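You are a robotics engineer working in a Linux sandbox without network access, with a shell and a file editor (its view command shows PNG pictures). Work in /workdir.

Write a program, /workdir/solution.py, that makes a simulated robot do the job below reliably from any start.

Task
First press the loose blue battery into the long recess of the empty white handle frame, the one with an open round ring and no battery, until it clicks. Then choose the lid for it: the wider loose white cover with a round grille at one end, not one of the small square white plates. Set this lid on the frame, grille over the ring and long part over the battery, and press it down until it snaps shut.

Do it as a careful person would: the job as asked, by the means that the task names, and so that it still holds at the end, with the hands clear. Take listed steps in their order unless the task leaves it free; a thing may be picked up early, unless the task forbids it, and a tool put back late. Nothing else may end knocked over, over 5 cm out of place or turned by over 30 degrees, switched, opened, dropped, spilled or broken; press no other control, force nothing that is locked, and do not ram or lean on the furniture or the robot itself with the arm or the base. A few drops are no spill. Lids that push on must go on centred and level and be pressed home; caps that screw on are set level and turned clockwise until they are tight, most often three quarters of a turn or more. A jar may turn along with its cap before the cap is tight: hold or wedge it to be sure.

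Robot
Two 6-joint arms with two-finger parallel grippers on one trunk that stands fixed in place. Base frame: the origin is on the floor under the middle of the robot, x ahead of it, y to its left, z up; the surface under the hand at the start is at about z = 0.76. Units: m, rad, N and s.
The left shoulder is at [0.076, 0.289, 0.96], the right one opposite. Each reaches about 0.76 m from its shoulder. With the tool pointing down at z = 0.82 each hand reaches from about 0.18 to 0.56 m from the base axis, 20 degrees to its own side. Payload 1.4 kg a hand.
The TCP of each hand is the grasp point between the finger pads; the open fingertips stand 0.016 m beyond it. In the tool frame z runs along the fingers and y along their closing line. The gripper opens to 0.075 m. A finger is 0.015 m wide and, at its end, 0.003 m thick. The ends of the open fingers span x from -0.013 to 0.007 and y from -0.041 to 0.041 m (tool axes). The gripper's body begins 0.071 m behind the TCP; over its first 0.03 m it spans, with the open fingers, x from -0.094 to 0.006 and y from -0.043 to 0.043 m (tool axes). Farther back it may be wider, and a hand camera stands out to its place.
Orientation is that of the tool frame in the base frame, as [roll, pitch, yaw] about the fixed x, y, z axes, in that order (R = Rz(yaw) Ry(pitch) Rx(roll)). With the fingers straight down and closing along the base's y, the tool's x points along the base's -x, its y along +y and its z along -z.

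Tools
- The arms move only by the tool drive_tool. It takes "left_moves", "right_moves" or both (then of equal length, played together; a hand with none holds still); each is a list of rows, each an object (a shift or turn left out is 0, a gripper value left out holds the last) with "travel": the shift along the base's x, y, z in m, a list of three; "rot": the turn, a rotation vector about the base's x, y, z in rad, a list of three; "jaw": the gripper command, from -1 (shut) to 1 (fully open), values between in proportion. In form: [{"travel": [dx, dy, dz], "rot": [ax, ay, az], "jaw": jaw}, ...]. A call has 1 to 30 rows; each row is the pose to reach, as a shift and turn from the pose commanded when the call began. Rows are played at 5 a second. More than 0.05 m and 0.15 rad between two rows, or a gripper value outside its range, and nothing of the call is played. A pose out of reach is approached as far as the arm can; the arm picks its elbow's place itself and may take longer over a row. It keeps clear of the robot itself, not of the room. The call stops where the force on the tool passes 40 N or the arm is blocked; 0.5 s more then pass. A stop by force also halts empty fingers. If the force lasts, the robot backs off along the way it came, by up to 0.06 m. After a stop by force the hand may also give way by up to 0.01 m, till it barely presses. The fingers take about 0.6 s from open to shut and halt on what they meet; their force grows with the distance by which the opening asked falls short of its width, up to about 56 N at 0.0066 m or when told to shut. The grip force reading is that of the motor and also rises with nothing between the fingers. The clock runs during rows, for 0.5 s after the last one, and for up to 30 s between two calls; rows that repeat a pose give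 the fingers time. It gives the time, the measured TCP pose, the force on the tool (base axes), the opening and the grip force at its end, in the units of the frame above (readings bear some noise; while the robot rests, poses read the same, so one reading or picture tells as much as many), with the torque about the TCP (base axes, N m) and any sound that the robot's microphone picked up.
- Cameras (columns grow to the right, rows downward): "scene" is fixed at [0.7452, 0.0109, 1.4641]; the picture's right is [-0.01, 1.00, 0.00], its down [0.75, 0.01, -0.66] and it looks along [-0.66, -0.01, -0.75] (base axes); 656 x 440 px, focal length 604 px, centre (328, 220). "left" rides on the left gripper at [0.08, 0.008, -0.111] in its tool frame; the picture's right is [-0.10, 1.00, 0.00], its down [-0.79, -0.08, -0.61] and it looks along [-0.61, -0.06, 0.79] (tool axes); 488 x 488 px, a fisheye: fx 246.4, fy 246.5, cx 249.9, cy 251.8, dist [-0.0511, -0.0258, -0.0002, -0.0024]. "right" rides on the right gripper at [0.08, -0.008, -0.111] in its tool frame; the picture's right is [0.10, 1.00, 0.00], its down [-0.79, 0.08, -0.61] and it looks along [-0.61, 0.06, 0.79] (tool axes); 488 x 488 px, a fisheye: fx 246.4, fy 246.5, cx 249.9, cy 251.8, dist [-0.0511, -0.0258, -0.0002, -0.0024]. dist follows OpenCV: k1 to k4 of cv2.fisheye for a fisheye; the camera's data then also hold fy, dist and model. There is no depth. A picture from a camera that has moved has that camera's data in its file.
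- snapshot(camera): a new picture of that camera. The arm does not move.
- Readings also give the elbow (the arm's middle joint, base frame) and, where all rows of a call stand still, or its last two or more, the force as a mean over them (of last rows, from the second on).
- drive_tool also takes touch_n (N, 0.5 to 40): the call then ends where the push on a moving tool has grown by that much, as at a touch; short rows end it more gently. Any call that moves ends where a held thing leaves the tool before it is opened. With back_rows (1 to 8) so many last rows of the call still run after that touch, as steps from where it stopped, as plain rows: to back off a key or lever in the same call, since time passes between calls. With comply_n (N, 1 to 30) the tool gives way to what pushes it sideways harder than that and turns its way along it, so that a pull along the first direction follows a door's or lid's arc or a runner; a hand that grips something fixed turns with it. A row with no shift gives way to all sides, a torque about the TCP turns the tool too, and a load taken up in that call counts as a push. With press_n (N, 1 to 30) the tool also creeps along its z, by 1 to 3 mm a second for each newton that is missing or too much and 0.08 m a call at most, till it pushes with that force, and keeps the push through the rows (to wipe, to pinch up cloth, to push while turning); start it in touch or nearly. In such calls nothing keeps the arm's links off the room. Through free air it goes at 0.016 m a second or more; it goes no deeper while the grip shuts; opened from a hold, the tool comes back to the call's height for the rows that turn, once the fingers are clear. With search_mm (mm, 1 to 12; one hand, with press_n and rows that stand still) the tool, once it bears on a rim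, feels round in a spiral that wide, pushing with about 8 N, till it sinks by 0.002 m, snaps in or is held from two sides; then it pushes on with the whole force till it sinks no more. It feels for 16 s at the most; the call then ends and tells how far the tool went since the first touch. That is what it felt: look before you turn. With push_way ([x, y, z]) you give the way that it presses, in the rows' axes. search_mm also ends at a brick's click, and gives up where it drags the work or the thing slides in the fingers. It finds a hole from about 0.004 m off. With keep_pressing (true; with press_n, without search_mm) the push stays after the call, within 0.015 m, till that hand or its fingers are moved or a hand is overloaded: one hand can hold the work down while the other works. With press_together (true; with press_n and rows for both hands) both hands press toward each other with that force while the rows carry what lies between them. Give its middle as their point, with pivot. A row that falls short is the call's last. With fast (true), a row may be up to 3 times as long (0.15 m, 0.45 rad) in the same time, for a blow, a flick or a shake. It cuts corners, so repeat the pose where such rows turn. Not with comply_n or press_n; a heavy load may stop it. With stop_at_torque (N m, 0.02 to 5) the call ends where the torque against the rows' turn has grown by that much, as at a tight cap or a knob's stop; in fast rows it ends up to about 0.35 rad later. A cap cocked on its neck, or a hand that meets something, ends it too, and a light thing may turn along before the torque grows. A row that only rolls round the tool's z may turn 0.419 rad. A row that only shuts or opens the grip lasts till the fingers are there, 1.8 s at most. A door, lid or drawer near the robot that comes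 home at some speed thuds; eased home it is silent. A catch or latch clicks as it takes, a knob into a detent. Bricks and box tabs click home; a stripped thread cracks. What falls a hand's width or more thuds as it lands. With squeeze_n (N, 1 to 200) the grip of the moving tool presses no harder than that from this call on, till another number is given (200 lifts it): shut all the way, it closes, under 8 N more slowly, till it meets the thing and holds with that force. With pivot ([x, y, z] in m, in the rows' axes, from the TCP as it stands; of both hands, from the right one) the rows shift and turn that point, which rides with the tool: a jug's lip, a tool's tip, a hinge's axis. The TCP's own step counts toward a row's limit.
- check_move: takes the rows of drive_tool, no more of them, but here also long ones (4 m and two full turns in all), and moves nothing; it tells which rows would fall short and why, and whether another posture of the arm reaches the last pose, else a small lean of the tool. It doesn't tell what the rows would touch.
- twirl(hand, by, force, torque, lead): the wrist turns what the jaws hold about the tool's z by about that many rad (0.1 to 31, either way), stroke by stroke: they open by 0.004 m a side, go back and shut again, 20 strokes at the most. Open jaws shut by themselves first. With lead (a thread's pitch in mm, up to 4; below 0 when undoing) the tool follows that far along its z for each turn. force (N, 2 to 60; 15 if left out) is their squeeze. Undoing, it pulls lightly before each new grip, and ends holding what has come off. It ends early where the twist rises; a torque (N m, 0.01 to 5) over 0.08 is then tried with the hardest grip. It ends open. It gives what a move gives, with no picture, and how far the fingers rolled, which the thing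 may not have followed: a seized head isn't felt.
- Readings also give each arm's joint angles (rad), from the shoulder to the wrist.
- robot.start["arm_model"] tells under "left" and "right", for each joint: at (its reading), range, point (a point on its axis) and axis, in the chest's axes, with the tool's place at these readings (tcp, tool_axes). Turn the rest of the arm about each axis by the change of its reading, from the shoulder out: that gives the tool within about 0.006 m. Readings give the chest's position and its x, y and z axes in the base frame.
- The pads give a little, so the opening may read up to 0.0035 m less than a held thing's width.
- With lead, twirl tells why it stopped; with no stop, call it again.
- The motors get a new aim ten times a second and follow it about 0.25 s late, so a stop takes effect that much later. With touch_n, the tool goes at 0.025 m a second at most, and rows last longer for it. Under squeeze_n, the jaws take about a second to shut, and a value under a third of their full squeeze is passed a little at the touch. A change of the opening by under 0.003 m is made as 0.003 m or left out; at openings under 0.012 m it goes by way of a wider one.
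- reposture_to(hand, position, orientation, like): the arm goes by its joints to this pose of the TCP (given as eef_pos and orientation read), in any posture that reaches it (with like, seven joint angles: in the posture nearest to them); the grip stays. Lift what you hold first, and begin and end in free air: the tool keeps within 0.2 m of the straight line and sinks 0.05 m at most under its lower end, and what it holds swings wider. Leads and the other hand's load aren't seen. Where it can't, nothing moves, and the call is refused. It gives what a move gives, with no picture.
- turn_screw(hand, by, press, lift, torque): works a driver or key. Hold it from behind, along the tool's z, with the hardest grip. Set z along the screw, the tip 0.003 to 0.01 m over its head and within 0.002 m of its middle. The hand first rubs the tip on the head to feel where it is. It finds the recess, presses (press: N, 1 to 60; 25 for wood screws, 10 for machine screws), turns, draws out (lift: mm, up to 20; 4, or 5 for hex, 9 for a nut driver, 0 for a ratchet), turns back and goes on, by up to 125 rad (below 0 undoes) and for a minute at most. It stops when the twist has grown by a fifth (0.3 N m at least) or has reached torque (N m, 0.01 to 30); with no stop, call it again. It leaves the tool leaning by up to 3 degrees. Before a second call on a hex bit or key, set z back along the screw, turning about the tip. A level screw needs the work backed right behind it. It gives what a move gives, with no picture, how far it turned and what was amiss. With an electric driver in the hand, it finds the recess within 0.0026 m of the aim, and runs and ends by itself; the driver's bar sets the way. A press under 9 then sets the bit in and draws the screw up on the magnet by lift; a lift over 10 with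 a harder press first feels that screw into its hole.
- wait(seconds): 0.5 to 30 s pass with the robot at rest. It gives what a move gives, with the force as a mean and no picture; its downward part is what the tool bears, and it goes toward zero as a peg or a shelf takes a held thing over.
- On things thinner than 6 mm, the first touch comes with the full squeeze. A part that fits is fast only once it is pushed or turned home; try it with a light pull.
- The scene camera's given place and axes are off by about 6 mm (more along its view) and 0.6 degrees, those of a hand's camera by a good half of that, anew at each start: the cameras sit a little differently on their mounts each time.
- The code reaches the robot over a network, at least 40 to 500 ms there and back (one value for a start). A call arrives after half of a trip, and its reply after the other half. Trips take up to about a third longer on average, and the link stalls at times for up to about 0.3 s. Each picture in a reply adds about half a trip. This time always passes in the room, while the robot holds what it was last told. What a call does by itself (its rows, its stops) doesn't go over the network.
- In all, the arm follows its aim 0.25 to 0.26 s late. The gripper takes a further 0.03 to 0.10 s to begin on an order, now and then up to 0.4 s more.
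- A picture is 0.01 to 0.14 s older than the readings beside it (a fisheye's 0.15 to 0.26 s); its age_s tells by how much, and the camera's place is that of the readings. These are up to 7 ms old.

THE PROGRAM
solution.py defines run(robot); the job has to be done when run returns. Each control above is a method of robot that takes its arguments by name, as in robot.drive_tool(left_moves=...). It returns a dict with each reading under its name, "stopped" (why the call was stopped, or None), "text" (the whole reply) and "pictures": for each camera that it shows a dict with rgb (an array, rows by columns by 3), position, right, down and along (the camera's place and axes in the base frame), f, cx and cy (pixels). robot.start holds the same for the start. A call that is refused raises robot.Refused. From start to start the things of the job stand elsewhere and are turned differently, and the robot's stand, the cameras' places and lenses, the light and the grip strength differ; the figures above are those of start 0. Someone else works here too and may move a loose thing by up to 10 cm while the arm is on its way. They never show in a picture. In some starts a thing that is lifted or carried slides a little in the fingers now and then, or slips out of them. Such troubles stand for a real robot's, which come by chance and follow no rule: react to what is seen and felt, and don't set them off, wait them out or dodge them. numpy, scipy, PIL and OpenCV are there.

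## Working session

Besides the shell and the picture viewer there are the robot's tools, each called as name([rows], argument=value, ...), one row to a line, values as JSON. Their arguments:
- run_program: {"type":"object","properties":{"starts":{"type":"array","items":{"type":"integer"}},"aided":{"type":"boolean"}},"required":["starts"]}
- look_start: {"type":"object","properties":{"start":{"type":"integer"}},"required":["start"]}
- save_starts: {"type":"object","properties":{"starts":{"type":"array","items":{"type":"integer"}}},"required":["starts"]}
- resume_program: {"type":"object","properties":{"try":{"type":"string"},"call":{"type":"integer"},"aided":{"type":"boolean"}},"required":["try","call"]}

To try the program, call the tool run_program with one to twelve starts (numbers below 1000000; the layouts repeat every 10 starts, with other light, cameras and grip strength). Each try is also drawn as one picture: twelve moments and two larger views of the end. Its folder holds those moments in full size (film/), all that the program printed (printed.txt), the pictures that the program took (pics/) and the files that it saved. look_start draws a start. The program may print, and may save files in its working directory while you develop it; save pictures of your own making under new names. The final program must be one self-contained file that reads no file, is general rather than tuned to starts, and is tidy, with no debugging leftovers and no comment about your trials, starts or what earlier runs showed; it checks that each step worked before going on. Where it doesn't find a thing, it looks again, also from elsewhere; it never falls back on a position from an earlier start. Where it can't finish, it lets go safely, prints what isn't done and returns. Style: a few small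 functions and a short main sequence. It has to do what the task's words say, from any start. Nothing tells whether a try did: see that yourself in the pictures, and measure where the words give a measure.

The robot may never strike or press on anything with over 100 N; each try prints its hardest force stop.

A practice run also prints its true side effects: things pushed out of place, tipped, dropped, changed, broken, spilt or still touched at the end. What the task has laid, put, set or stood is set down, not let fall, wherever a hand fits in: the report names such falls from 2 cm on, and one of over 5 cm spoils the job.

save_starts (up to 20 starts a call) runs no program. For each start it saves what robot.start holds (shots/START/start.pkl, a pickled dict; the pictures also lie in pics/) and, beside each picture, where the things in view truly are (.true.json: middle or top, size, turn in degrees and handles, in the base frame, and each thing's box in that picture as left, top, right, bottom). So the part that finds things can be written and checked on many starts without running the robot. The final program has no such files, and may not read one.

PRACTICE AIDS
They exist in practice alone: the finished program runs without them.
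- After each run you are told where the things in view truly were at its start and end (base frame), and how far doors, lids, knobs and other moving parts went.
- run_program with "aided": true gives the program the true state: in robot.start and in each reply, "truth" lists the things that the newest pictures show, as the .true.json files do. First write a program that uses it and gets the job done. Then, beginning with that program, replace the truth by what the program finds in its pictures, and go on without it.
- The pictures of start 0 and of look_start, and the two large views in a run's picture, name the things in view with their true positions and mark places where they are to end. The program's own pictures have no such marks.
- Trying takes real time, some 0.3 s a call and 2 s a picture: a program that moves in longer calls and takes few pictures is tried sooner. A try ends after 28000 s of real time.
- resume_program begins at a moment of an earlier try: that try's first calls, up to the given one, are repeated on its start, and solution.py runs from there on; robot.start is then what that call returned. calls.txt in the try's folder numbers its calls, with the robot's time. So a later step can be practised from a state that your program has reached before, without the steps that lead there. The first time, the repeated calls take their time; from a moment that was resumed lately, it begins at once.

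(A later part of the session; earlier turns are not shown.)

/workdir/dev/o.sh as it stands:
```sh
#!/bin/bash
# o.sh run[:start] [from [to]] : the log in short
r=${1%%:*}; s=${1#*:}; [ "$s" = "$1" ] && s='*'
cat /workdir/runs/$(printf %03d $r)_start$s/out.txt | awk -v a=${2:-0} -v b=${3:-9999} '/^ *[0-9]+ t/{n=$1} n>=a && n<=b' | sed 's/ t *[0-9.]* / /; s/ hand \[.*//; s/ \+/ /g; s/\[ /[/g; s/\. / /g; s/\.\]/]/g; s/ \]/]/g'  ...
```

run_program(starts=[83,84,85,86,87,88,89,90,91,92,93,94], aided=true)

```text
start 83: the program ran to its end; ended at 328 s after 198 calls; force stops 0; side effects: none; picture: runs/086_start83/film.png
truly, at the start (base frame, m): handle frame middle [0.369, 0.003, 0.771], turned 90.0 degrees; rear shell middle [0.387, -0.2, 0.779], turned 90.0 degrees; battery cell middle [0.335, 0.17, 0.769], turned 90.0 degrees; screw tray middle [0.619, 0.028, 0.773], turned 94.0 degrees; fan rotor middle [0.588, -0.422, 0.793], turned to 0.0 degrees (shut 0.0, open 360.0); screw tray middle [0.638, 0.115, 0.773], turned 96.0 degrees; motor housing middle [0.588, -0.422, 0.773], turned -135.0 degrees
truly, at the end (base frame, m): handle frame middle [0.351, -0.009, 0.771], turned 96.0 degrees; motor plug middle [0.535, -0.379, 0.763], turned -130.0 degrees; motor lead middle [0.555, -0.392, 0.775]; air speed tester middle [0.497, 0.508, 0.778], turned 90.0 degrees; fan rotor middle [0.588, -0.422, 0.793], turned to 0.0 degrees (shut 0.0, open 360.0); rear shell middle [0.349, -0.009, 0.784], turned 96.0 degrees; motor housing middle [0.588, -0.422, 0.773], turned -135.0 degrees; driver bit middle [0.623, 0.315, 0.778], turned to 0.0 degrees (shut 0.0, open 360.0); cell charger cord middle [0.484, 0.7, 0.769]; cooling plate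 middle [0.669, -0.451, 0.762], turned 82.0 degrees
truly, parts that move: fan rotor turns from 0 (shut) to 360 (open) degrees: 0 at the start, 0 to 0 on the way, 0 at the end; vane wheel turns from 0 (shut) to 360 (open) degrees: 0 at the start, 0 to 0 on the way, 0 at the end; driver bit turns from 0 (shut) to 360 (open) degrees: 0 at the start, 0 to 0 on the way, 0 at the end; fan rotor turns from 0 (shut) to 360 (open) degrees: 0 at the start, 0 to 0 on the way, 0 at the end; fan rotor turns from 0 (shut) to 360 (open) degrees: 0 at the start, 0 to 0 on the way, 0 at the end; driver lever turns from 0 (shut) to 7 (open) degrees: -0 at the start, -0 to -0 on the way, -0 at the end; fan button slides from 0 (shut) to 1 (open) mm: -0 at the start, -0 to -0 on the way, -0 at the end
OK prepare
OK survey
Trouble: the left arm was stopped: stopped in row 5 (left hand): the held thing left the tool; the commanded pose is now the measured one.
Trouble: the left arm was stopped: stopped in row 9 (left hand): the held thing left the tool; the commanded pose is now the measured one.
OK fit_battery
Trouble: the left arm was stopped: stopped in row 14 (left hand): the held thing left the tool; the commanded pose is now the measured one.
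OK fit_lid
OK put_back

start 84: the program ran to its end; ended at 252 s after 139 calls; force stops 0; side effects: none; picture: runs/086_start84/film.png
truly, at the start (base frame, m): handle frame middle [0.255, 0.049, 0.771], turned 83.0 degrees; battery cell middle [0.335, 0.17, 0.769], turned 90.0 degrees; rear shell middle [0.387, -0.2, 0.779], turned 90.0 degrees; screw tray middle [0.619, 0.028, 0.773], turned 94.0 degrees; screw tray middle [0.638, 0.115, 0.773], turned 96.0 degrees; vane wheel middle [0.438, 0.47, 0.783], turned to 0.0 degrees (shut 0.0, open 360.0)
truly, at the end (base frame, m): handle frame middle [0.26, 0.052, 0.771], turned 83.0 degrees; motor plug middle [0.535, -0.379, 0.763], turned -130.0 degrees; motor lead middle [0.555, -0.392, 0.775]; rear shell middle [0.259, 0.052, 0.784], turned 83.0 degrees; air speed tester middle [0.497, 0.508, 0.778], turned 90.0 degrees; fan rotor middle [0.588, -0.422, 0.793], turned to 0.0 degrees (shut 0.0, open 360.0); motor housing middle [0.588, -0.422, 0.773], turned -135.0 degrees; driver bit middle [0.623, 0.315, 0.778], turned to 0.0 degrees (shut 0.0, open 360.0); cooling plate middle [0.669, -0.451, 0.762], turned 82.0 degrees
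truly, parts that move: vane wheel turns from 0 (shut) to 360 (open) degrees: 0 at the start, 0 to 0 on the way, 0 at the end; fan rotor turns from 0 (shut) to 360 (open) degrees: 0 at the start, 0 to 0 on the way, 0 at the end; driver bit turns from 0 (shut) to 360 (open) degrees: 0 at the start, 0 to 0 on the way, 0 at the end; fan button slides from 0 (shut) to 1 (open) mm: -0 at the start, -0 to -0 on the way, -0 at the end; fan rotor turns from 0 (shut) to 360 (open) degrees: 0 at the start, 0 to 0 on the way, 0 at the end; fan rotor turns from 0 (shut) to 360 (open) degrees: 0 at the start, 0 to 0 on the way, 0 at the end; driver lever turns from 0 (shut) to 7 (open) degrees: -0 at the start, -0 to -0 on the way, -0 at the end
OK prepare
OK survey
OK fit_battery
OK fit_lid
OK put_back

start 85: the program ran to its end; ended at 335 s after 175 calls; force stops 0; side effects: none; picture: runs/086_start85/film.png
truly, at the start (base frame, m): handle frame middle [0.332, 0.045, 0.771], turned -13.0 degrees; rear shell middle [0.387, -0.15, 0.779], turned 90.0 degrees; battery cell middle [0.335, 0.22, 0.769], turned 90.0 degrees; screw tray middle [0.619, 0.078, 0.773], turned 94.0 degrees; screw tray middle [0.638, 0.165, 0.773], turned 96.0 degrees; fan rotor middle [0.588, -0.372, 0.793], turned to 0.0 degrees (shut 0.0, open 360.0); motor housing middle [0.588, -0.372, 0.773], turned -135.0 degrees; vane wheel middle [0.438, 0.52, 0.783], turned to 0.0 degrees (shut 0.0, open 360.0); driver bit middle [0.623, 0.365, 0.778], turned to 0.0 degrees (shut 0.0, open 360.0)
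truly, at the end (base frame, m): handle frame middle [0.328, 0.05, 0.771], turned -9.0 degrees; rear shell middle [0.328, 0.051, 0.784], turned -9.0 degrees; air speed tester middle [0.496, 0.558, 0.778], turned 90.0 degrees; fan rotor middle [0.588, -0.372, 0.793], turned to 0.0 degrees (shut 0.0, open 360.0); motor housing middle [0.588, -0.372, 0.773], turned -135.0 degrees; driver bit middle [0.623, 0.365, 0.778], turned to 0.0 degrees (shut 0.0, open 360.0)
truly, parts that move: fan rotor turns from 0 (shut) to 360 (open) degrees: 0 at the start, 0 to 0 on the way, 0 at the end; vane wheel turns from 0 (shut) to 360 (open) degrees: 0 at the start, 0 to 0 on the way, 0 at the end; driver bit turns from 0 (shut) to 360 (open) degrees: 0 at the start, 0 to 0 on the way, 0 at the end; fan rotor turns from 0 (shut) to 360 (open) degrees: 0 at the start, 0 to 0 on the way, 0 at the end; fan rotor turns from 0 (shut) to 360 (open) degrees: 0 at the start, 0 to 0 on the way, 0 at the end; fan button slides from 0 (shut) to 1 (open) mm: -0 at the start, -0 to -0 on the way, -0 at the end
OK prepare
OK survey
Trouble: the left arm was stopped: stopped in row 17 (left hand): the held thing left the tool; the commanded pose is now the measured one.
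Trouble: the left arm was stopped: stopped in row 12 (left hand): the held thing left the tool; the commanded pose is now the measured one.
OK fit_battery
OK fit_lid
OK put_back

start 86: the program ran to its end; ended at 253 s after 137 calls; force stops 0; side effects: none; picture: runs/086_start86/film.png
truly, at the start (base frame, m): handle frame middle [0.339, -0.023, 0.771], turned -20.0 degrees; rear shell middle [0.437, -0.25, 0.779], turned 90.0 degrees; battery cell middle [0.385, 0.12, 0.769], turned 90.0 degrees; vane wheel middle [0.488, 0.42, 0.783], turned to 0.0 degrees (shut 0.0, open 360.0); screw tray middle [0.669, -0.022, 0.773], turned 94.0 degrees; screw tray middle [0.688, 0.065, 0.773], turned 96.0 degrees; fan rotor middle [0.638, -0.472, 0.793], turned to 0.0 degrees (shut 0.0, open 360.0); motor housing middle [0.638, -0.472, 0.773], turned -135.0 degrees
truly, at the end (base frame, m): handle frame middle [0.342, -0.022, 0.771], turned -19.0 degrees; cell charger plug middle [0.488, 0.61, 0.83], turned 90.0 degrees; air speed tester middle [0.547, 0.458, 0.778], turned 90.0 degrees; rear shell middle [0.342, -0.021, 0.784], turned -19.0 degrees; fan rotor middle [0.638, -0.472, 0.793], turned to 0.0 degrees (shut 0.0, open 360.0); cell charger cord middle [0.534, 0.65, 0.769]; motor housing middle [0.638, -0.472, 0.773], turned -135.0 degrees; driver bit middle [0.673, 0.265, 0.778], turned to 0.0 degrees (shut 0.0, open 360.0)
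truly, parts that move: vane wheel turns from 0 (shut) to 360 (open) degrees: 0 at the start, 0 to 0 on the way, 0 at the end; fan rotor turns from 0 (shut) to 360 (open) degrees: 0 at the start, 0 to 0 on the way, 0 at the end; driver bit turns from 0 (shut) to 360 (open) degrees: 0 at the start, 0 to 0 on the way, 0 at the end; fan button slides from 0 (shut) to 1 (open) mm: -0 at the start, -0 to -0 on the way, -0 at the end; fan rotor turns from 0 (shut) to 360 (open) degrees: 0 at the start, 0 to 0 on the way, 0 at the end; fan rotor turns from 0 (shut) to 360 (open) degrees: 0 at the start, 0 to 0 on the way, 0 at the end
OK prepare
OK survey
OK fit_battery
OK fit_lid
OK put_back

start 87: the program ran to its end; ended at 238 s after 138 calls; force stops 0; side effects: none; picture: runs/086_start87/film.png
truly, at the start (base frame, m): handle frame middle [0.261, -0.029, 0.771], turned -165.0 degrees; rear shell middle [0.387, -0.25, 0.779], turned 90.0 degrees; battery cell middle [0.335, 0.12, 0.769], turned 90.0 degrees; screw tray middle [0.619, -0.022, 0.773], turned 94.0 degrees; screw tray middle [0.638, 0.065, 0.773], turned 96.0 degrees; fan rotor middle [0.588, -0.472, 0.793], turned to 0.0 degrees (shut 0.0, open 360.0); motor housing middle [0.588, -0.472, 0.773], turned -135.0 degrees; fan rotor middle [0.745, -0.173, 0.793], turned to 0.0 degrees (shut 0.0, open 360.0); vane wheel middle [0.438, 0.42, 0.783], turned to 0.0 degrees (shut 0.0, open 360.0); motor housing middle [0.745, -0.173, 0.773], turned 142.0 degrees; driver bit middle [0.623, 0.265, 0.778], turned to 0.0 degrees (shut 0.0, open 360.0)
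truly, at the end (base frame, m): handle frame middle [0.264, -0.024, 0.771], turned -164.0 degrees; air speed tester middle [0.497, 0.458, 0.778], turned 90.0 degrees; motor plug middle [0.535, -0.429, 0.763], turned -130.0 degrees; cell charger plug middle [0.438, 0.61, 0.83], turned 90.0 degrees; motor lead middle [0.555, -0.442, 0.775]; rear shell middle [0.264, -0.025, 0.784], turned -164.0 degrees; fan button middle [0.251, -0.042, 0.769], slid to -0.0 (shut 0.0, open 0.001); fan rotor middle [0.588, -0.472, 0.793], turned to 0.0 degrees (shut 0.0, open 360.0); motor housing middle [0.588, -0.472, 0.773], turned -135.0 degrees; driver bit middle [0.623, 0.265, 0.778], turned to 0.0 degrees (shut 0.0, open 360.0); cell charger cord middle [0.484, 0.65, 0.769]
truly, parts that move: fan rotor turns from 0 (shut) to 360 (open) degrees: 0 at the start, 0 to 0 on the way, 0 at the end; fan rotor turns from 0 (shut) to 360 (open) degrees: 0 at the start, 0 to 0 on the way, 0 at the end; vane wheel turns from 0 (shut) to 360 (open) degrees: 0 at the start, 0 to 0 on the way, 0 at the end; driver bit turns from 0 (shut) to 360 (open) degrees: 0 at the start, 0 to 0 on the way, 0 at the end; fan rotor turns from 0 (shut) to 360 (open) degrees: 0 at the start, 0 to 0 on the way, 0 at the end; fan button slides from 0 (shut) to 1 (open) mm: -0 at the start, -0 to -0 on the way, -0 at the end; driver lever turns from 0 (shut) to 7 (open) degrees: -0 at the start, -0 to -0 on the way, -0 at the end
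OK prepare
OK survey
OK fit_battery
OK fit_lid
OK put_back

start 88: the program ran to its end; ended at 256 s after 136 calls; force stops 0; side effects: none; picture: runs/086_start88/film.png
truly, at the start (base frame, m): handle frame middle [0.363, 0.073, 0.771], turned 64.0 degrees; battery cell middle [0.385, 0.22, 0.769], turned 90.0 degrees; rear shell middle [0.437, -0.15, 0.779], turned 90.0 degrees; screw tray middle [0.669, 0.079, 0.773], turned 94.0 degrees; screw tray middle [0.688, 0.165, 0.773], turned 96.0 degrees; vane wheel middle [0.488, 0.52, 0.783], turned to 0.0 degrees (shut 0.0, open 360.0)
truly, at the end (base frame, m): handle frame middle [0.364, 0.075, 0.771], turned 65.0 degrees; rear shell middle [0.362, 0.076, 0.784], turned 65.0 degrees; fan rotor middle [0.638, -0.372, 0.793], turned to 0.0 degrees (shut 0.0, open 360.0); air speed tester middle [0.546, 0.558, 0.778], turned 90.0 degrees; motor housing middle [0.638, -0.372, 0.773], turned -135.0 degrees; cell charger plug middle [0.488, 0.71, 0.83], turned 90.0 degrees; driver bit middle [0.673, 0.365, 0.778], turned to 0.0 degrees (shut 0.0, open 360.0)
truly, parts that move: vane wheel turns from 0 (shut) to 360 (open) degrees: 0 at the start, 0 to 0 on the way, 0 at the end; fan rotor turns from 0 (shut) to 360 (open) degrees: 0 at the start, 0 to 0 on the way, 0 at the end; fan rotor turns from 0 (shut) to 360 (open) degrees: 0 at the start, 0 to 0 on the way, 0 at the end; fan rotor turns from 0 (shut) to 360 (open) degrees: 0 at the start, 0 to 0 on the way, 0 at the end; driver bit turns from 0 (shut) to 360 (open) degrees: 0 at the start, 0 to 0 on the way, 0 at the end; fan button slides from 0 (shut) to 1 (open) mm: -0 at the start, -0 to -0 on the way, -0 at the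 end
OK prepare
OK survey
OK fit_battery
OK fit_lid
OK put_back

start 89: the program ran to its end; ended at 227 s after 137 calls; force stops 0; side effects: none; picture: runs/086_start89/film.png
truly, at the start (base frame, m): handle frame middle [0.328, -0.012, 0.771], turned 27.0 degrees; battery cell middle [0.335, 0.17, 0.769], turned 90.0 degrees; rear shell middle [0.387, -0.2, 0.779], turned 90.0 degrees; screw tray middle [0.619, 0.028, 0.773], turned 94.0 degrees; screw tray middle [0.638, 0.115, 0.773], turned 96.0 degrees; vane wheel middle [0.438, 0.47, 0.783], turned to 0.0 degrees (shut 0.0, open 360.0)
truly, at the end (base frame, m): handle frame middle [0.331, -0.011, 0.771], turned 28.0 degrees; motor plug middle [0.535, -0.379, 0.763], turned -130.0 degrees; air speed tester middle [0.497, 0.508, 0.778], turned 90.0 degrees; motor lead middle [0.555, -0.392, 0.775]; fan rotor middle [0.588, -0.422, 0.793], turned to 0.0 degrees (shut 0.0, open 360.0); motor housing middle [0.588, -0.422, 0.773], turned -135.0 degrees; rear shell middle [0.33, -0.01, 0.784], turned 28.0 degrees; driver bit middle [0.623, 0.315, 0.778], turned to 0.0 degrees (shut 0.0, open 360.0); cooling plate lead middle [0.637, -0.43, 0.764]; cell charger cord middle [0.484, 0.7, 0.769]
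truly, parts that move: vane wheel turns from 0 (shut) to 360 (open) degrees: 0 at the start, 0 to 0 on the way, 0 at the end; fan rotor turns from 0 (shut) to 360 (open) degrees: 0 at the start, 0 to 0 on the way, 0 at the end; driver bit turns from 0 (shut) to 360 (open) degrees: 0 at the start, 0 to 0 on the way, 0 at the end; fan rotor turns from 0 (shut) to 360 (open) degrees: 0 at the start, 0 to 0 on the way, 0 at the end; fan rotor turns from 0 (shut) to 360 (open) degrees: 0 at the start, 0 to 0 on the way, 0 at the end; fan button slides from 0 (shut) to 1 (open) mm: -0 at the start, -0 to -0 on the way, -0 at the end
OK prepare
OK survey
OK fit_battery
OK fit_lid
OK put_back

start 90: the program ran to its end; ended at 271 s after 154 calls; force stops 0; side effects: none; picture: runs/086_start90/film.png
truly, at the start (base frame, m): handle frame middle [0.338, -0.043, 0.771], turned -103.0 degrees; rear shell middle [0.387, -0.2, 0.779], turned 90.0 degrees; battery cell middle [0.335, 0.17, 0.769], turned 90.0 degrees; screw tray middle [0.619, 0.028, 0.773], turned 94.0 degrees; screw tray middle [0.638, 0.115, 0.773], turned 96.0 degrees; motor plug middle [0.535, -0.379, 0.763], turned -130.0 degrees; vane wheel middle [0.438, 0.47, 0.783], turned to 0.0 degrees (shut 0.0, open 360.0); fan rotor middle [0.588, -0.422, 0.793], turned to 0.0 degrees (shut 0.0, open 360.0); motor housing middle [0.588, -0.422, 0.773], turned -135.0 degrees
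truly, at the end (base frame, m): handle frame middle [0.346, -0.04, 0.771], turned -102.0 degrees; motor plug middle [0.535, -0.379, 0.763], turned -130.0 degrees; motor lead middle [0.555, -0.392, 0.775]; air speed tester middle [0.497, 0.508, 0.778], turned 90.0 degrees; fan rotor middle [0.588, -0.422, 0.793], turned to 0.0 degrees (shut 0.0, open 360.0); motor housing middle [0.588, -0.422, 0.773], turned -135.0 degrees; fan button middle [0.356, -0.059, 0.769], slid to -0.0 (shut 0.0, open 0.001); rear shell middle [0.347, -0.04, 0.784], turned -102.0 degrees; driver bit middle [0.623, 0.315, 0.778], turned to 0.0 degrees (shut 0.0, open 360.0); cooling plate lead middle [0.637, -0.43, 0.764]; cooling plate middle [0.669, -0.451, 0.762], turned 82.0 degrees
truly, parts that move: vane wheel turns from 0 (shut) to 360 (open) degrees: 0 at the start, 0 to 0 on the way, 0 at the end; fan rotor turns from 0 (shut) to 360 (open) degrees: 0 at the start, 0 to 0 on the way, 0 at the end; driver bit turns from 0 (shut) to 360 (open) degrees: 0 at the start, 0 to 0 on the way, 0 at the end; fan rotor turns from 0 (shut) to 360 (open) degrees: 0 at the start, 0 to 0 on the way, 0 at the end; fan rotor turns from 0 (shut) to 360 (open) degrees: 0 at the start, 0 to 0 on the way, 0 at the end; driver lever turns from 0 (shut) to 7 (open) degrees: -0 at the start, -0 to -0 on the way, -0 at the end; fan button slides from 0 (shut) to 1 (open) mm: -0 at the start, -0 to -0 on the way, -0 at the end
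OK prepare
OK survey
Trouble: the left arm was stopped: stopped in row 8 (left hand): the held thing left the tool; the commanded pose is now the measured one.
OK fit_battery
OK fit_lid
OK put_back

start 91: the program ran to its end; ended at 239 s after 141 calls; force stops 0; side effects: none; picture: runs/086_start91/film.png
truly, at the start (base frame, m): handle frame middle [0.275, 0.013, 0.771], turned -50.0 degrees; battery cell middle [0.385, 0.17, 0.769], turned 90.0 degrees; rear shell middle [0.437, -0.2, 0.779], turned 90.0 degrees; vane wheel middle [0.488, 0.47, 0.783], turned to 0.0 degrees (shut 0.0, open 360.0); screw tray middle [0.688, 0.115, 0.773], turned 96.0 degrees; screw tray middle [0.669, 0.028, 0.773], turned 94.0 degrees
truly, at the end (base frame, m): handle frame middle [0.282, 0.022, 0.771], turned -46.0 degrees; vane wheel middle [0.488, 0.47, 0.783], turned to 0.0 degrees (shut 0.0, open 360.0); rear shell middle [0.283, 0.023, 0.784], turned -46.0 degrees; air speed tester middle [0.547, 0.508, 0.778], turned 90.0 degrees; cell charger plug middle [0.488, 0.66, 0.83], turned 90.0 degrees; fan rotor middle [0.638, -0.422, 0.793], turned to 0.0 degrees (shut 0.0, open 360.0); motor housing middle [0.638, -0.422, 0.773], turned -135.0 degrees; driver bit middle [0.673, 0.315, 0.778], turned to 0.0 degrees (shut 0.0, open 360.0)
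truly, parts that move: vane wheel turns from 0 (shut) to 360 (open) degrees: 0 at the start, 0 to 0 on the way, 0 at the end; fan rotor turns from 0 (shut) to 360 (open) degrees: 0 at the start, 0 to 0 on the way, 0 at the end; driver bit turns from 0 (shut) to 360 (open) degrees: 0 at the start, 0 to 0 on the way, 0 at the end; fan button slides from 0 (shut) to 1 (open) mm: -0 at the start, -0 to -0 on the way, -0 at the end; fan rotor turns from 0 (shut) to 360 (open) degrees: 0 at the start, 0 to 0 on the way, 0 at the end; fan rotor turns from 0 (shut) to 360 (open) degrees: 0 at the start, 0 to 0 on the way, 0 at the end
OK prepare
OK survey
Trouble: the right hand doesn't reach [0.334 0.022 0.83 ].
OK fit_battery
OK fit_lid
OK put_back

start 92: the program ran to its end; ended at 276 s after 160 calls; force stops 0; side effects: none; picture: runs/086_start92/film.png
truly, at the start (base frame, m): handle frame middle [0.217, -0.07, 0.771], turned 9.0 degrees; rear shell middle [0.387, -0.15, 0.779], turned 90.0 degrees; battery cell middle [0.335, 0.22, 0.769], turned 90.0 degrees; screw tray middle [0.619, 0.078, 0.773], turned 94.0 degrees; screw tray middle [0.638, 0.165, 0.773], turned 96.0 degrees; fan rotor middle [0.588, -0.372, 0.793], turned to 0.0 degrees (shut 0.0, open 360.0); motor housing middle [0.588, -0.372, 0.773], turned -135.0 degrees
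truly, at the end (base frame, m): handle frame middle [0.216, -0.074, 0.771], turned 7.0 degrees; air speed tester middle [0.497, 0.558, 0.778], turned 90.0 degrees; rear shell middle [0.216, -0.072, 0.784], turned 7.0 degrees; fan rotor middle [0.588, -0.372, 0.793], turned to 0.0 degrees (shut 0.0, open 360.0); motor housing middle [0.588, -0.372, 0.773], turned -135.0 degrees; driver bit middle [0.623, 0.365, 0.778], turned to 0.0 degrees (shut 0.0, open 360.0)
truly, parts that move: fan rotor turns from 0 (shut) to 360 (open) degrees: 0 at the start, 0 to 0 on the way, 0 at the end; vane wheel turns from 0 (shut) to 360 (open) degrees: 0 at the start, 0 to 0 on the way, 0 at the end; driver bit turns from 0 (shut) to 360 (open) degrees: 0 at the start, 0 to 0 on the way, 0 at the end; fan rotor turns from 0 (shut) to 360 (open) degrees: 0 at the start, 0 to 0 on the way, 0 at the end; fan rotor turns from 0 (shut) to 360 (open) degrees: 0 at the start, 0 to 0 on the way, 0 at the end; driver lever turns from 0 (shut) to 7 (open) degrees: -0 at the start, -0 to -0 on the way, -0 at the end; fan button slides from 0 (shut) to 1 (open) mm: -0 at the start, -0 to -0 on the way, -0 at the end
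OK prepare
OK survey
OK fit_battery
OK fit_lid
OK put_back

start 93: the program ran to its end; ended at 167 s after 106 calls; force stops 0; side effects: none; picture: runs/086_start93/film.png
truly, at the start (base frame, m): handle frame middle [0.369, 0.003, 0.771], turned 90.0 degrees; rear shell middle [0.387, -0.2, 0.779], turned 90.0 degrees; battery cell middle [0.335, 0.17, 0.769], turned 90.0 degrees; screw tray middle [0.619, 0.028, 0.773], turned 94.0 degrees; fan rotor middle [0.588, -0.422, 0.793], turned to 0.0 degrees (shut 0.0, open 360.0); screw tray middle [0.638, 0.115, 0.773], turned 96.0 degrees; motor housing middle [0.588, -0.422, 0.773], turned -135.0 degrees; driver bit middle [0.623, 0.315, 0.778], turned to 0.0 degrees (shut 0.0, open 360.0); vane wheel middle [0.438, 0.47, 0.783], turned to 0.0 degrees (shut 0.0, open 360.0); fan rotor middle [0.745, -0.123, 0.793], turned to 0.0 degrees (shut 0.0, open 360.0)
truly, at the end (base frame, m): handle frame middle [0.35, -0.01, 0.771], turned 96.0 degrees; motor plug middle [0.535, -0.379, 0.763], turned -130.0 degrees; air speed tester middle [0.497, 0.508, 0.778], turned 90.0 degrees; motor lead middle [0.555, -0.392, 0.775]; rear shell middle [0.348, -0.01, 0.784], turned 96.0 degrees; cell charger plug middle [0.438, 0.66, 0.83], turned 90.0 degrees; fan rotor middle [0.588, -0.422, 0.793], turned to 0.0 degrees (shut 0.0, open 360.0); motor housing middle [0.588, -0.422, 0.773], turned -135.0 degrees; driver bit middle [0.623, 0.315, 0.778], turned to 0.0 degrees (shut 0.0, open 360.0); cell charger cord middle [0.484, 0.7, 0.769]
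truly, parts that move: fan rotor turns from 0 (shut) to 360 (open) degrees: 0 at the start, 0 to 0 on the way, 0 at the end; driver bit turns from 0 (shut) to 360 (open) degrees: 0 at the start, 0 to 0 on the way, 0 at the end; vane wheel turns from 0 (shut) to 360 (open) degrees: 0 at the start, 0 to 0 on the way, 0 at the end; fan rotor turns from 0 (shut) to 360 (open) degrees: 0 at the start, 0 to 0 on the way, 0 at the end; fan rotor turns from 0 (shut) to 360 (open) degrees: 0 at the start, 0 to 0 on the way, 0 at the end; driver lever turns from 0 (shut) to 7 (open) degrees: -0 at the start, -0 to -0 on the way, -0 at the end; fan button slides from 0 (shut) to 1 (open) mm: -0 at the start, -0 to -0 on the way, -0 at the end
OK prepare
OK survey
OK fit_battery
OK fit_lid
OK put_back

start 94: the program ran to its end; ended at 255 s after 139 calls; force stops 0; side effects: none; picture: runs/086_start94/film.png
truly, at the start (base frame, m): handle frame middle [0.255, 0.049, 0.771], turned 83.0 degrees; battery cell middle [0.335, 0.17, 0.769], turned 90.0 degrees; rear shell middle [0.387, -0.2, 0.779], turned 90.0 degrees; screw tray middle [0.619, 0.028, 0.773], turned 94.0 degrees; screw tray middle [0.638, 0.115, 0.773], turned 96.0 degrees; vane wheel middle [0.438, 0.47, 0.783], turned to 0.0 degrees (shut 0.0, open 360.0)
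truly, at the end (base frame, m): handle frame middle [0.258, 0.051, 0.771], turned 83.0 degrees; motor plug middle [0.535, -0.379, 0.763], turned -130.0 degrees; motor lead middle [0.555, -0.392, 0.775]; rear shell middle [0.257, 0.051, 0.784], turned 83.0 degrees; air speed tester middle [0.497, 0.508, 0.778], turned 90.0 degrees; fan rotor middle [0.588, -0.422, 0.793], turned to 0.0 degrees (shut 0.0, open 360.0); motor housing middle [0.588, -0.422, 0.773], turned -135.0 degrees; driver bit middle [0.623, 0.315, 0.778], turned to 0.0 degrees (shut 0.0, open 360.0); cooling plate middle [0.669, -0.451, 0.762], turned 82.0 degrees
truly, parts that move: vane wheel turns from 0 (shut) to 360 (open) degrees: 0 at the start, 0 to 0 on the way, 0 at the end; fan rotor turns from 0 (shut) to 360 (open) degrees: 0 at the start, 0 to 0 on the way, 0 at the end; driver bit turns from 0 (shut) to 360 (open) degrees: 0 at the start, 0 to 0 on the way, 0 at the end; fan button slides from 0 (shut) to 1 (open) mm: -0 at the start, -0 to -0 on the way, -0 at the end; fan rotor turns from 0 (shut) to 360 (open) degrees: 0 at the start, 0 to 0 on the way, 0 at the end; fan rotor turns from 0 (shut) to 360 (open) degrees: 0 at the start, 0 to 0 on the way, 0 at the end; driver lever turns from 0 (shut) to 7 (open) degrees: -0 at the start, -0 to -0 on the way, -0 at the end
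OK prepare
OK survey
OK fit_battery
OK fit_lid
OK put_back
```

```bash
cd /workdir; for s in 83 85 90; do echo == $s; B=1 bash dev/o.sh 86:$s | grep -B5 Trouble | cut -c1-220; done
```

```text
== 83
 20 l p[324 163 781] off[3 -0 4] F[1 0 3] w39.9 F[318 3] 180 
 see battery b0.97 #6 fix [0.0 0.0 1.4 mm | -0.0 -0.3 0.0 deg] moved [-2.7 -1.7] -0.1
 22 l p[323 167 779] off[2 4 4] F[-0 1 4] w16.8 F[318 3] 180 
 23 l p[322 169 808] off[-4 3 -6] F[-0 0 -3] w16.8 F[318 3] 180 
 24 l p[361 113 817] off[-69 107 -3] F[-0 -1 0] w0.0 ['stopped in row 5 (left hand): the held thing left the tool F[318 3] 180 
Trouble: the left arm was stopped: stopped in row 5 (left hand): the held thing left the tool; the commanded pose is now the measured one.
--
 see battery b0.99 #8 fix [0.0 0.0 2.4 mm | 0.0 0.1 0.0 deg] moved [-1.1 -0.2] -0.1
 36 l p[350 141 781] off[2 -2 5] F[1 -0 3] w39.9 F[318 3] 180 
 see battery b0.98 #9 fix [0.0 0.0 0.8 mm | 0.0 0.2 0.0 deg] moved [-0 0.7] -0.0
 38 l p[350 141 780] off[3 -2 5] F[-3 2 3] w16.8 F[318 3] 180 
 39 l p[349 142 805] off[-4 2 -10] F[1 0 1] w0.0 ['stopped in row 9 (left hand): the held thing left the tool F[318 3] 180 
Trouble: the left arm was stopped: stopped in row 9 (left hand): the held thing left the tool; the commanded pose is now the measured one.
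--
 see covered frame c0.63 #30 fix [0.1 0.3 0.7 mm | 0.6 -0.3 0.0 deg] moved [1.3 1] -0.4
120 l p[433 -5 779] off[2 -1 7] F[-1 2 1] w60.4 F[331 -1] -178 b[-86.5 0.2 11] y0 t28 z-1 r[-49.4 2.9 27] y-2 t3 z-2
 see covered frame c0.77 #31 fix [2.9 -0.5 0.1 mm | -1.1 -6.1 -0.0 deg] moved [2.6 -1.3] -0.3
122 l p[432 -5 767] off[2 -1 6] F[-4 4 1] w33.3 F[331 -1] -178 b[-85.5 0.2 11] y1 t28 z-1 r[-49.5 -0.1 26] y0 t2 z-1
123 l p[398 -17 807] off[1 0 -2] F[2 -2 -0] w0.0 ['stopped in row 14 (left hand): the held thing left the too F[303 -50] -169 b[-87 0.8 11] 
Trouble: the left arm was stopped: stopped in row 14 (left hand): the held thing left the tool; the commanded pose is now the measured one.
== 85
 see frame f0.96 #5 fix [-0.0 -0.1 -1.2 mm | -0.4 0.1 0.0 deg] moved [0.2 0.1] -0.1
 20 l p[332 20 779] off[2 -2 5] F[0 -0 1] w59.9 F[344 95] 77 
 see frame f0.90 #6 fix [0.0 -0.0 -0.8 mm | -0.1 -0.1 0.0 deg] moved [0.5 1.6] 0.3
 22 l p[332 20 778] off[2 -2 3] F[-2 1 1] w33.3 F[344 95] 77 
 23 l p[369 -21 795] off[-10 -8 1] F[0 -1 -1] w14.1 ['stopped in row 17 (left hand): the held thing left the too F[309 32] 130 
Trouble: the left arm was stopped: stopped in row 17 (left hand): the held thing left the tool; the commanded pose is now the measured one.
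--
 see battery b0.99 #11 fix [0.0 0.0 3.1 mm | 0.0 0.2 0.0 deg] moved [0.3 0.7] -0.5
 53 l p[341 213 783] off[3 -1 6] F[-3 -0 6] w39.6 F[308 -8] 180 
 see battery b0.95 #12 fix [0.0 0.0 2.0 mm | 0.0 0.3 0.0 deg] moved [-0.6 0.8] -0.1
 55 l p[342 211 781] off[4 -3 6] F[-2 1 5] w17.0 F[308 -8] 180 
 56 l p[342 211 811] off[-3 1 -5] F[-0 0 -2] w0.0 ['stopped in row 12 (left hand): the held thing left the too F[308 -8] 180 
Trouble: the left arm was stopped: stopped in row 12 (left hand): the held thing left the tool; the commanded pose is now the measured one.
== 90
 20 l p[310 -32 779] off[2 -1 5] F[0 0 2] w60.0 F[388 -55] -13 
 see frame f0.93 #6 fix [0.1 -0.1 -0.1 mm | -0.4 -0.4 -0.0 deg] moved [0.5 -0.8] -0.0
 22 l p[310 -31 778] off[1 -1 4] F[-1 2 1] w33.2 F[388 -53] -13 
 23 l p[323 27 790] off[-2 -0 -4] F[3 -4 -1] w33.2 F[398 3] -12 
 24 l p[342 36 796] off[-11 -8 6] F[1 -1 -1] w9.2 ['stopped in row 8 (left hand): the held thing left the tool F[396 -19] -38 
Trouble: the left arm was stopped: stopped in row 8 (left hand): the held thing left the tool; the commanded pose is now the measured one.
```

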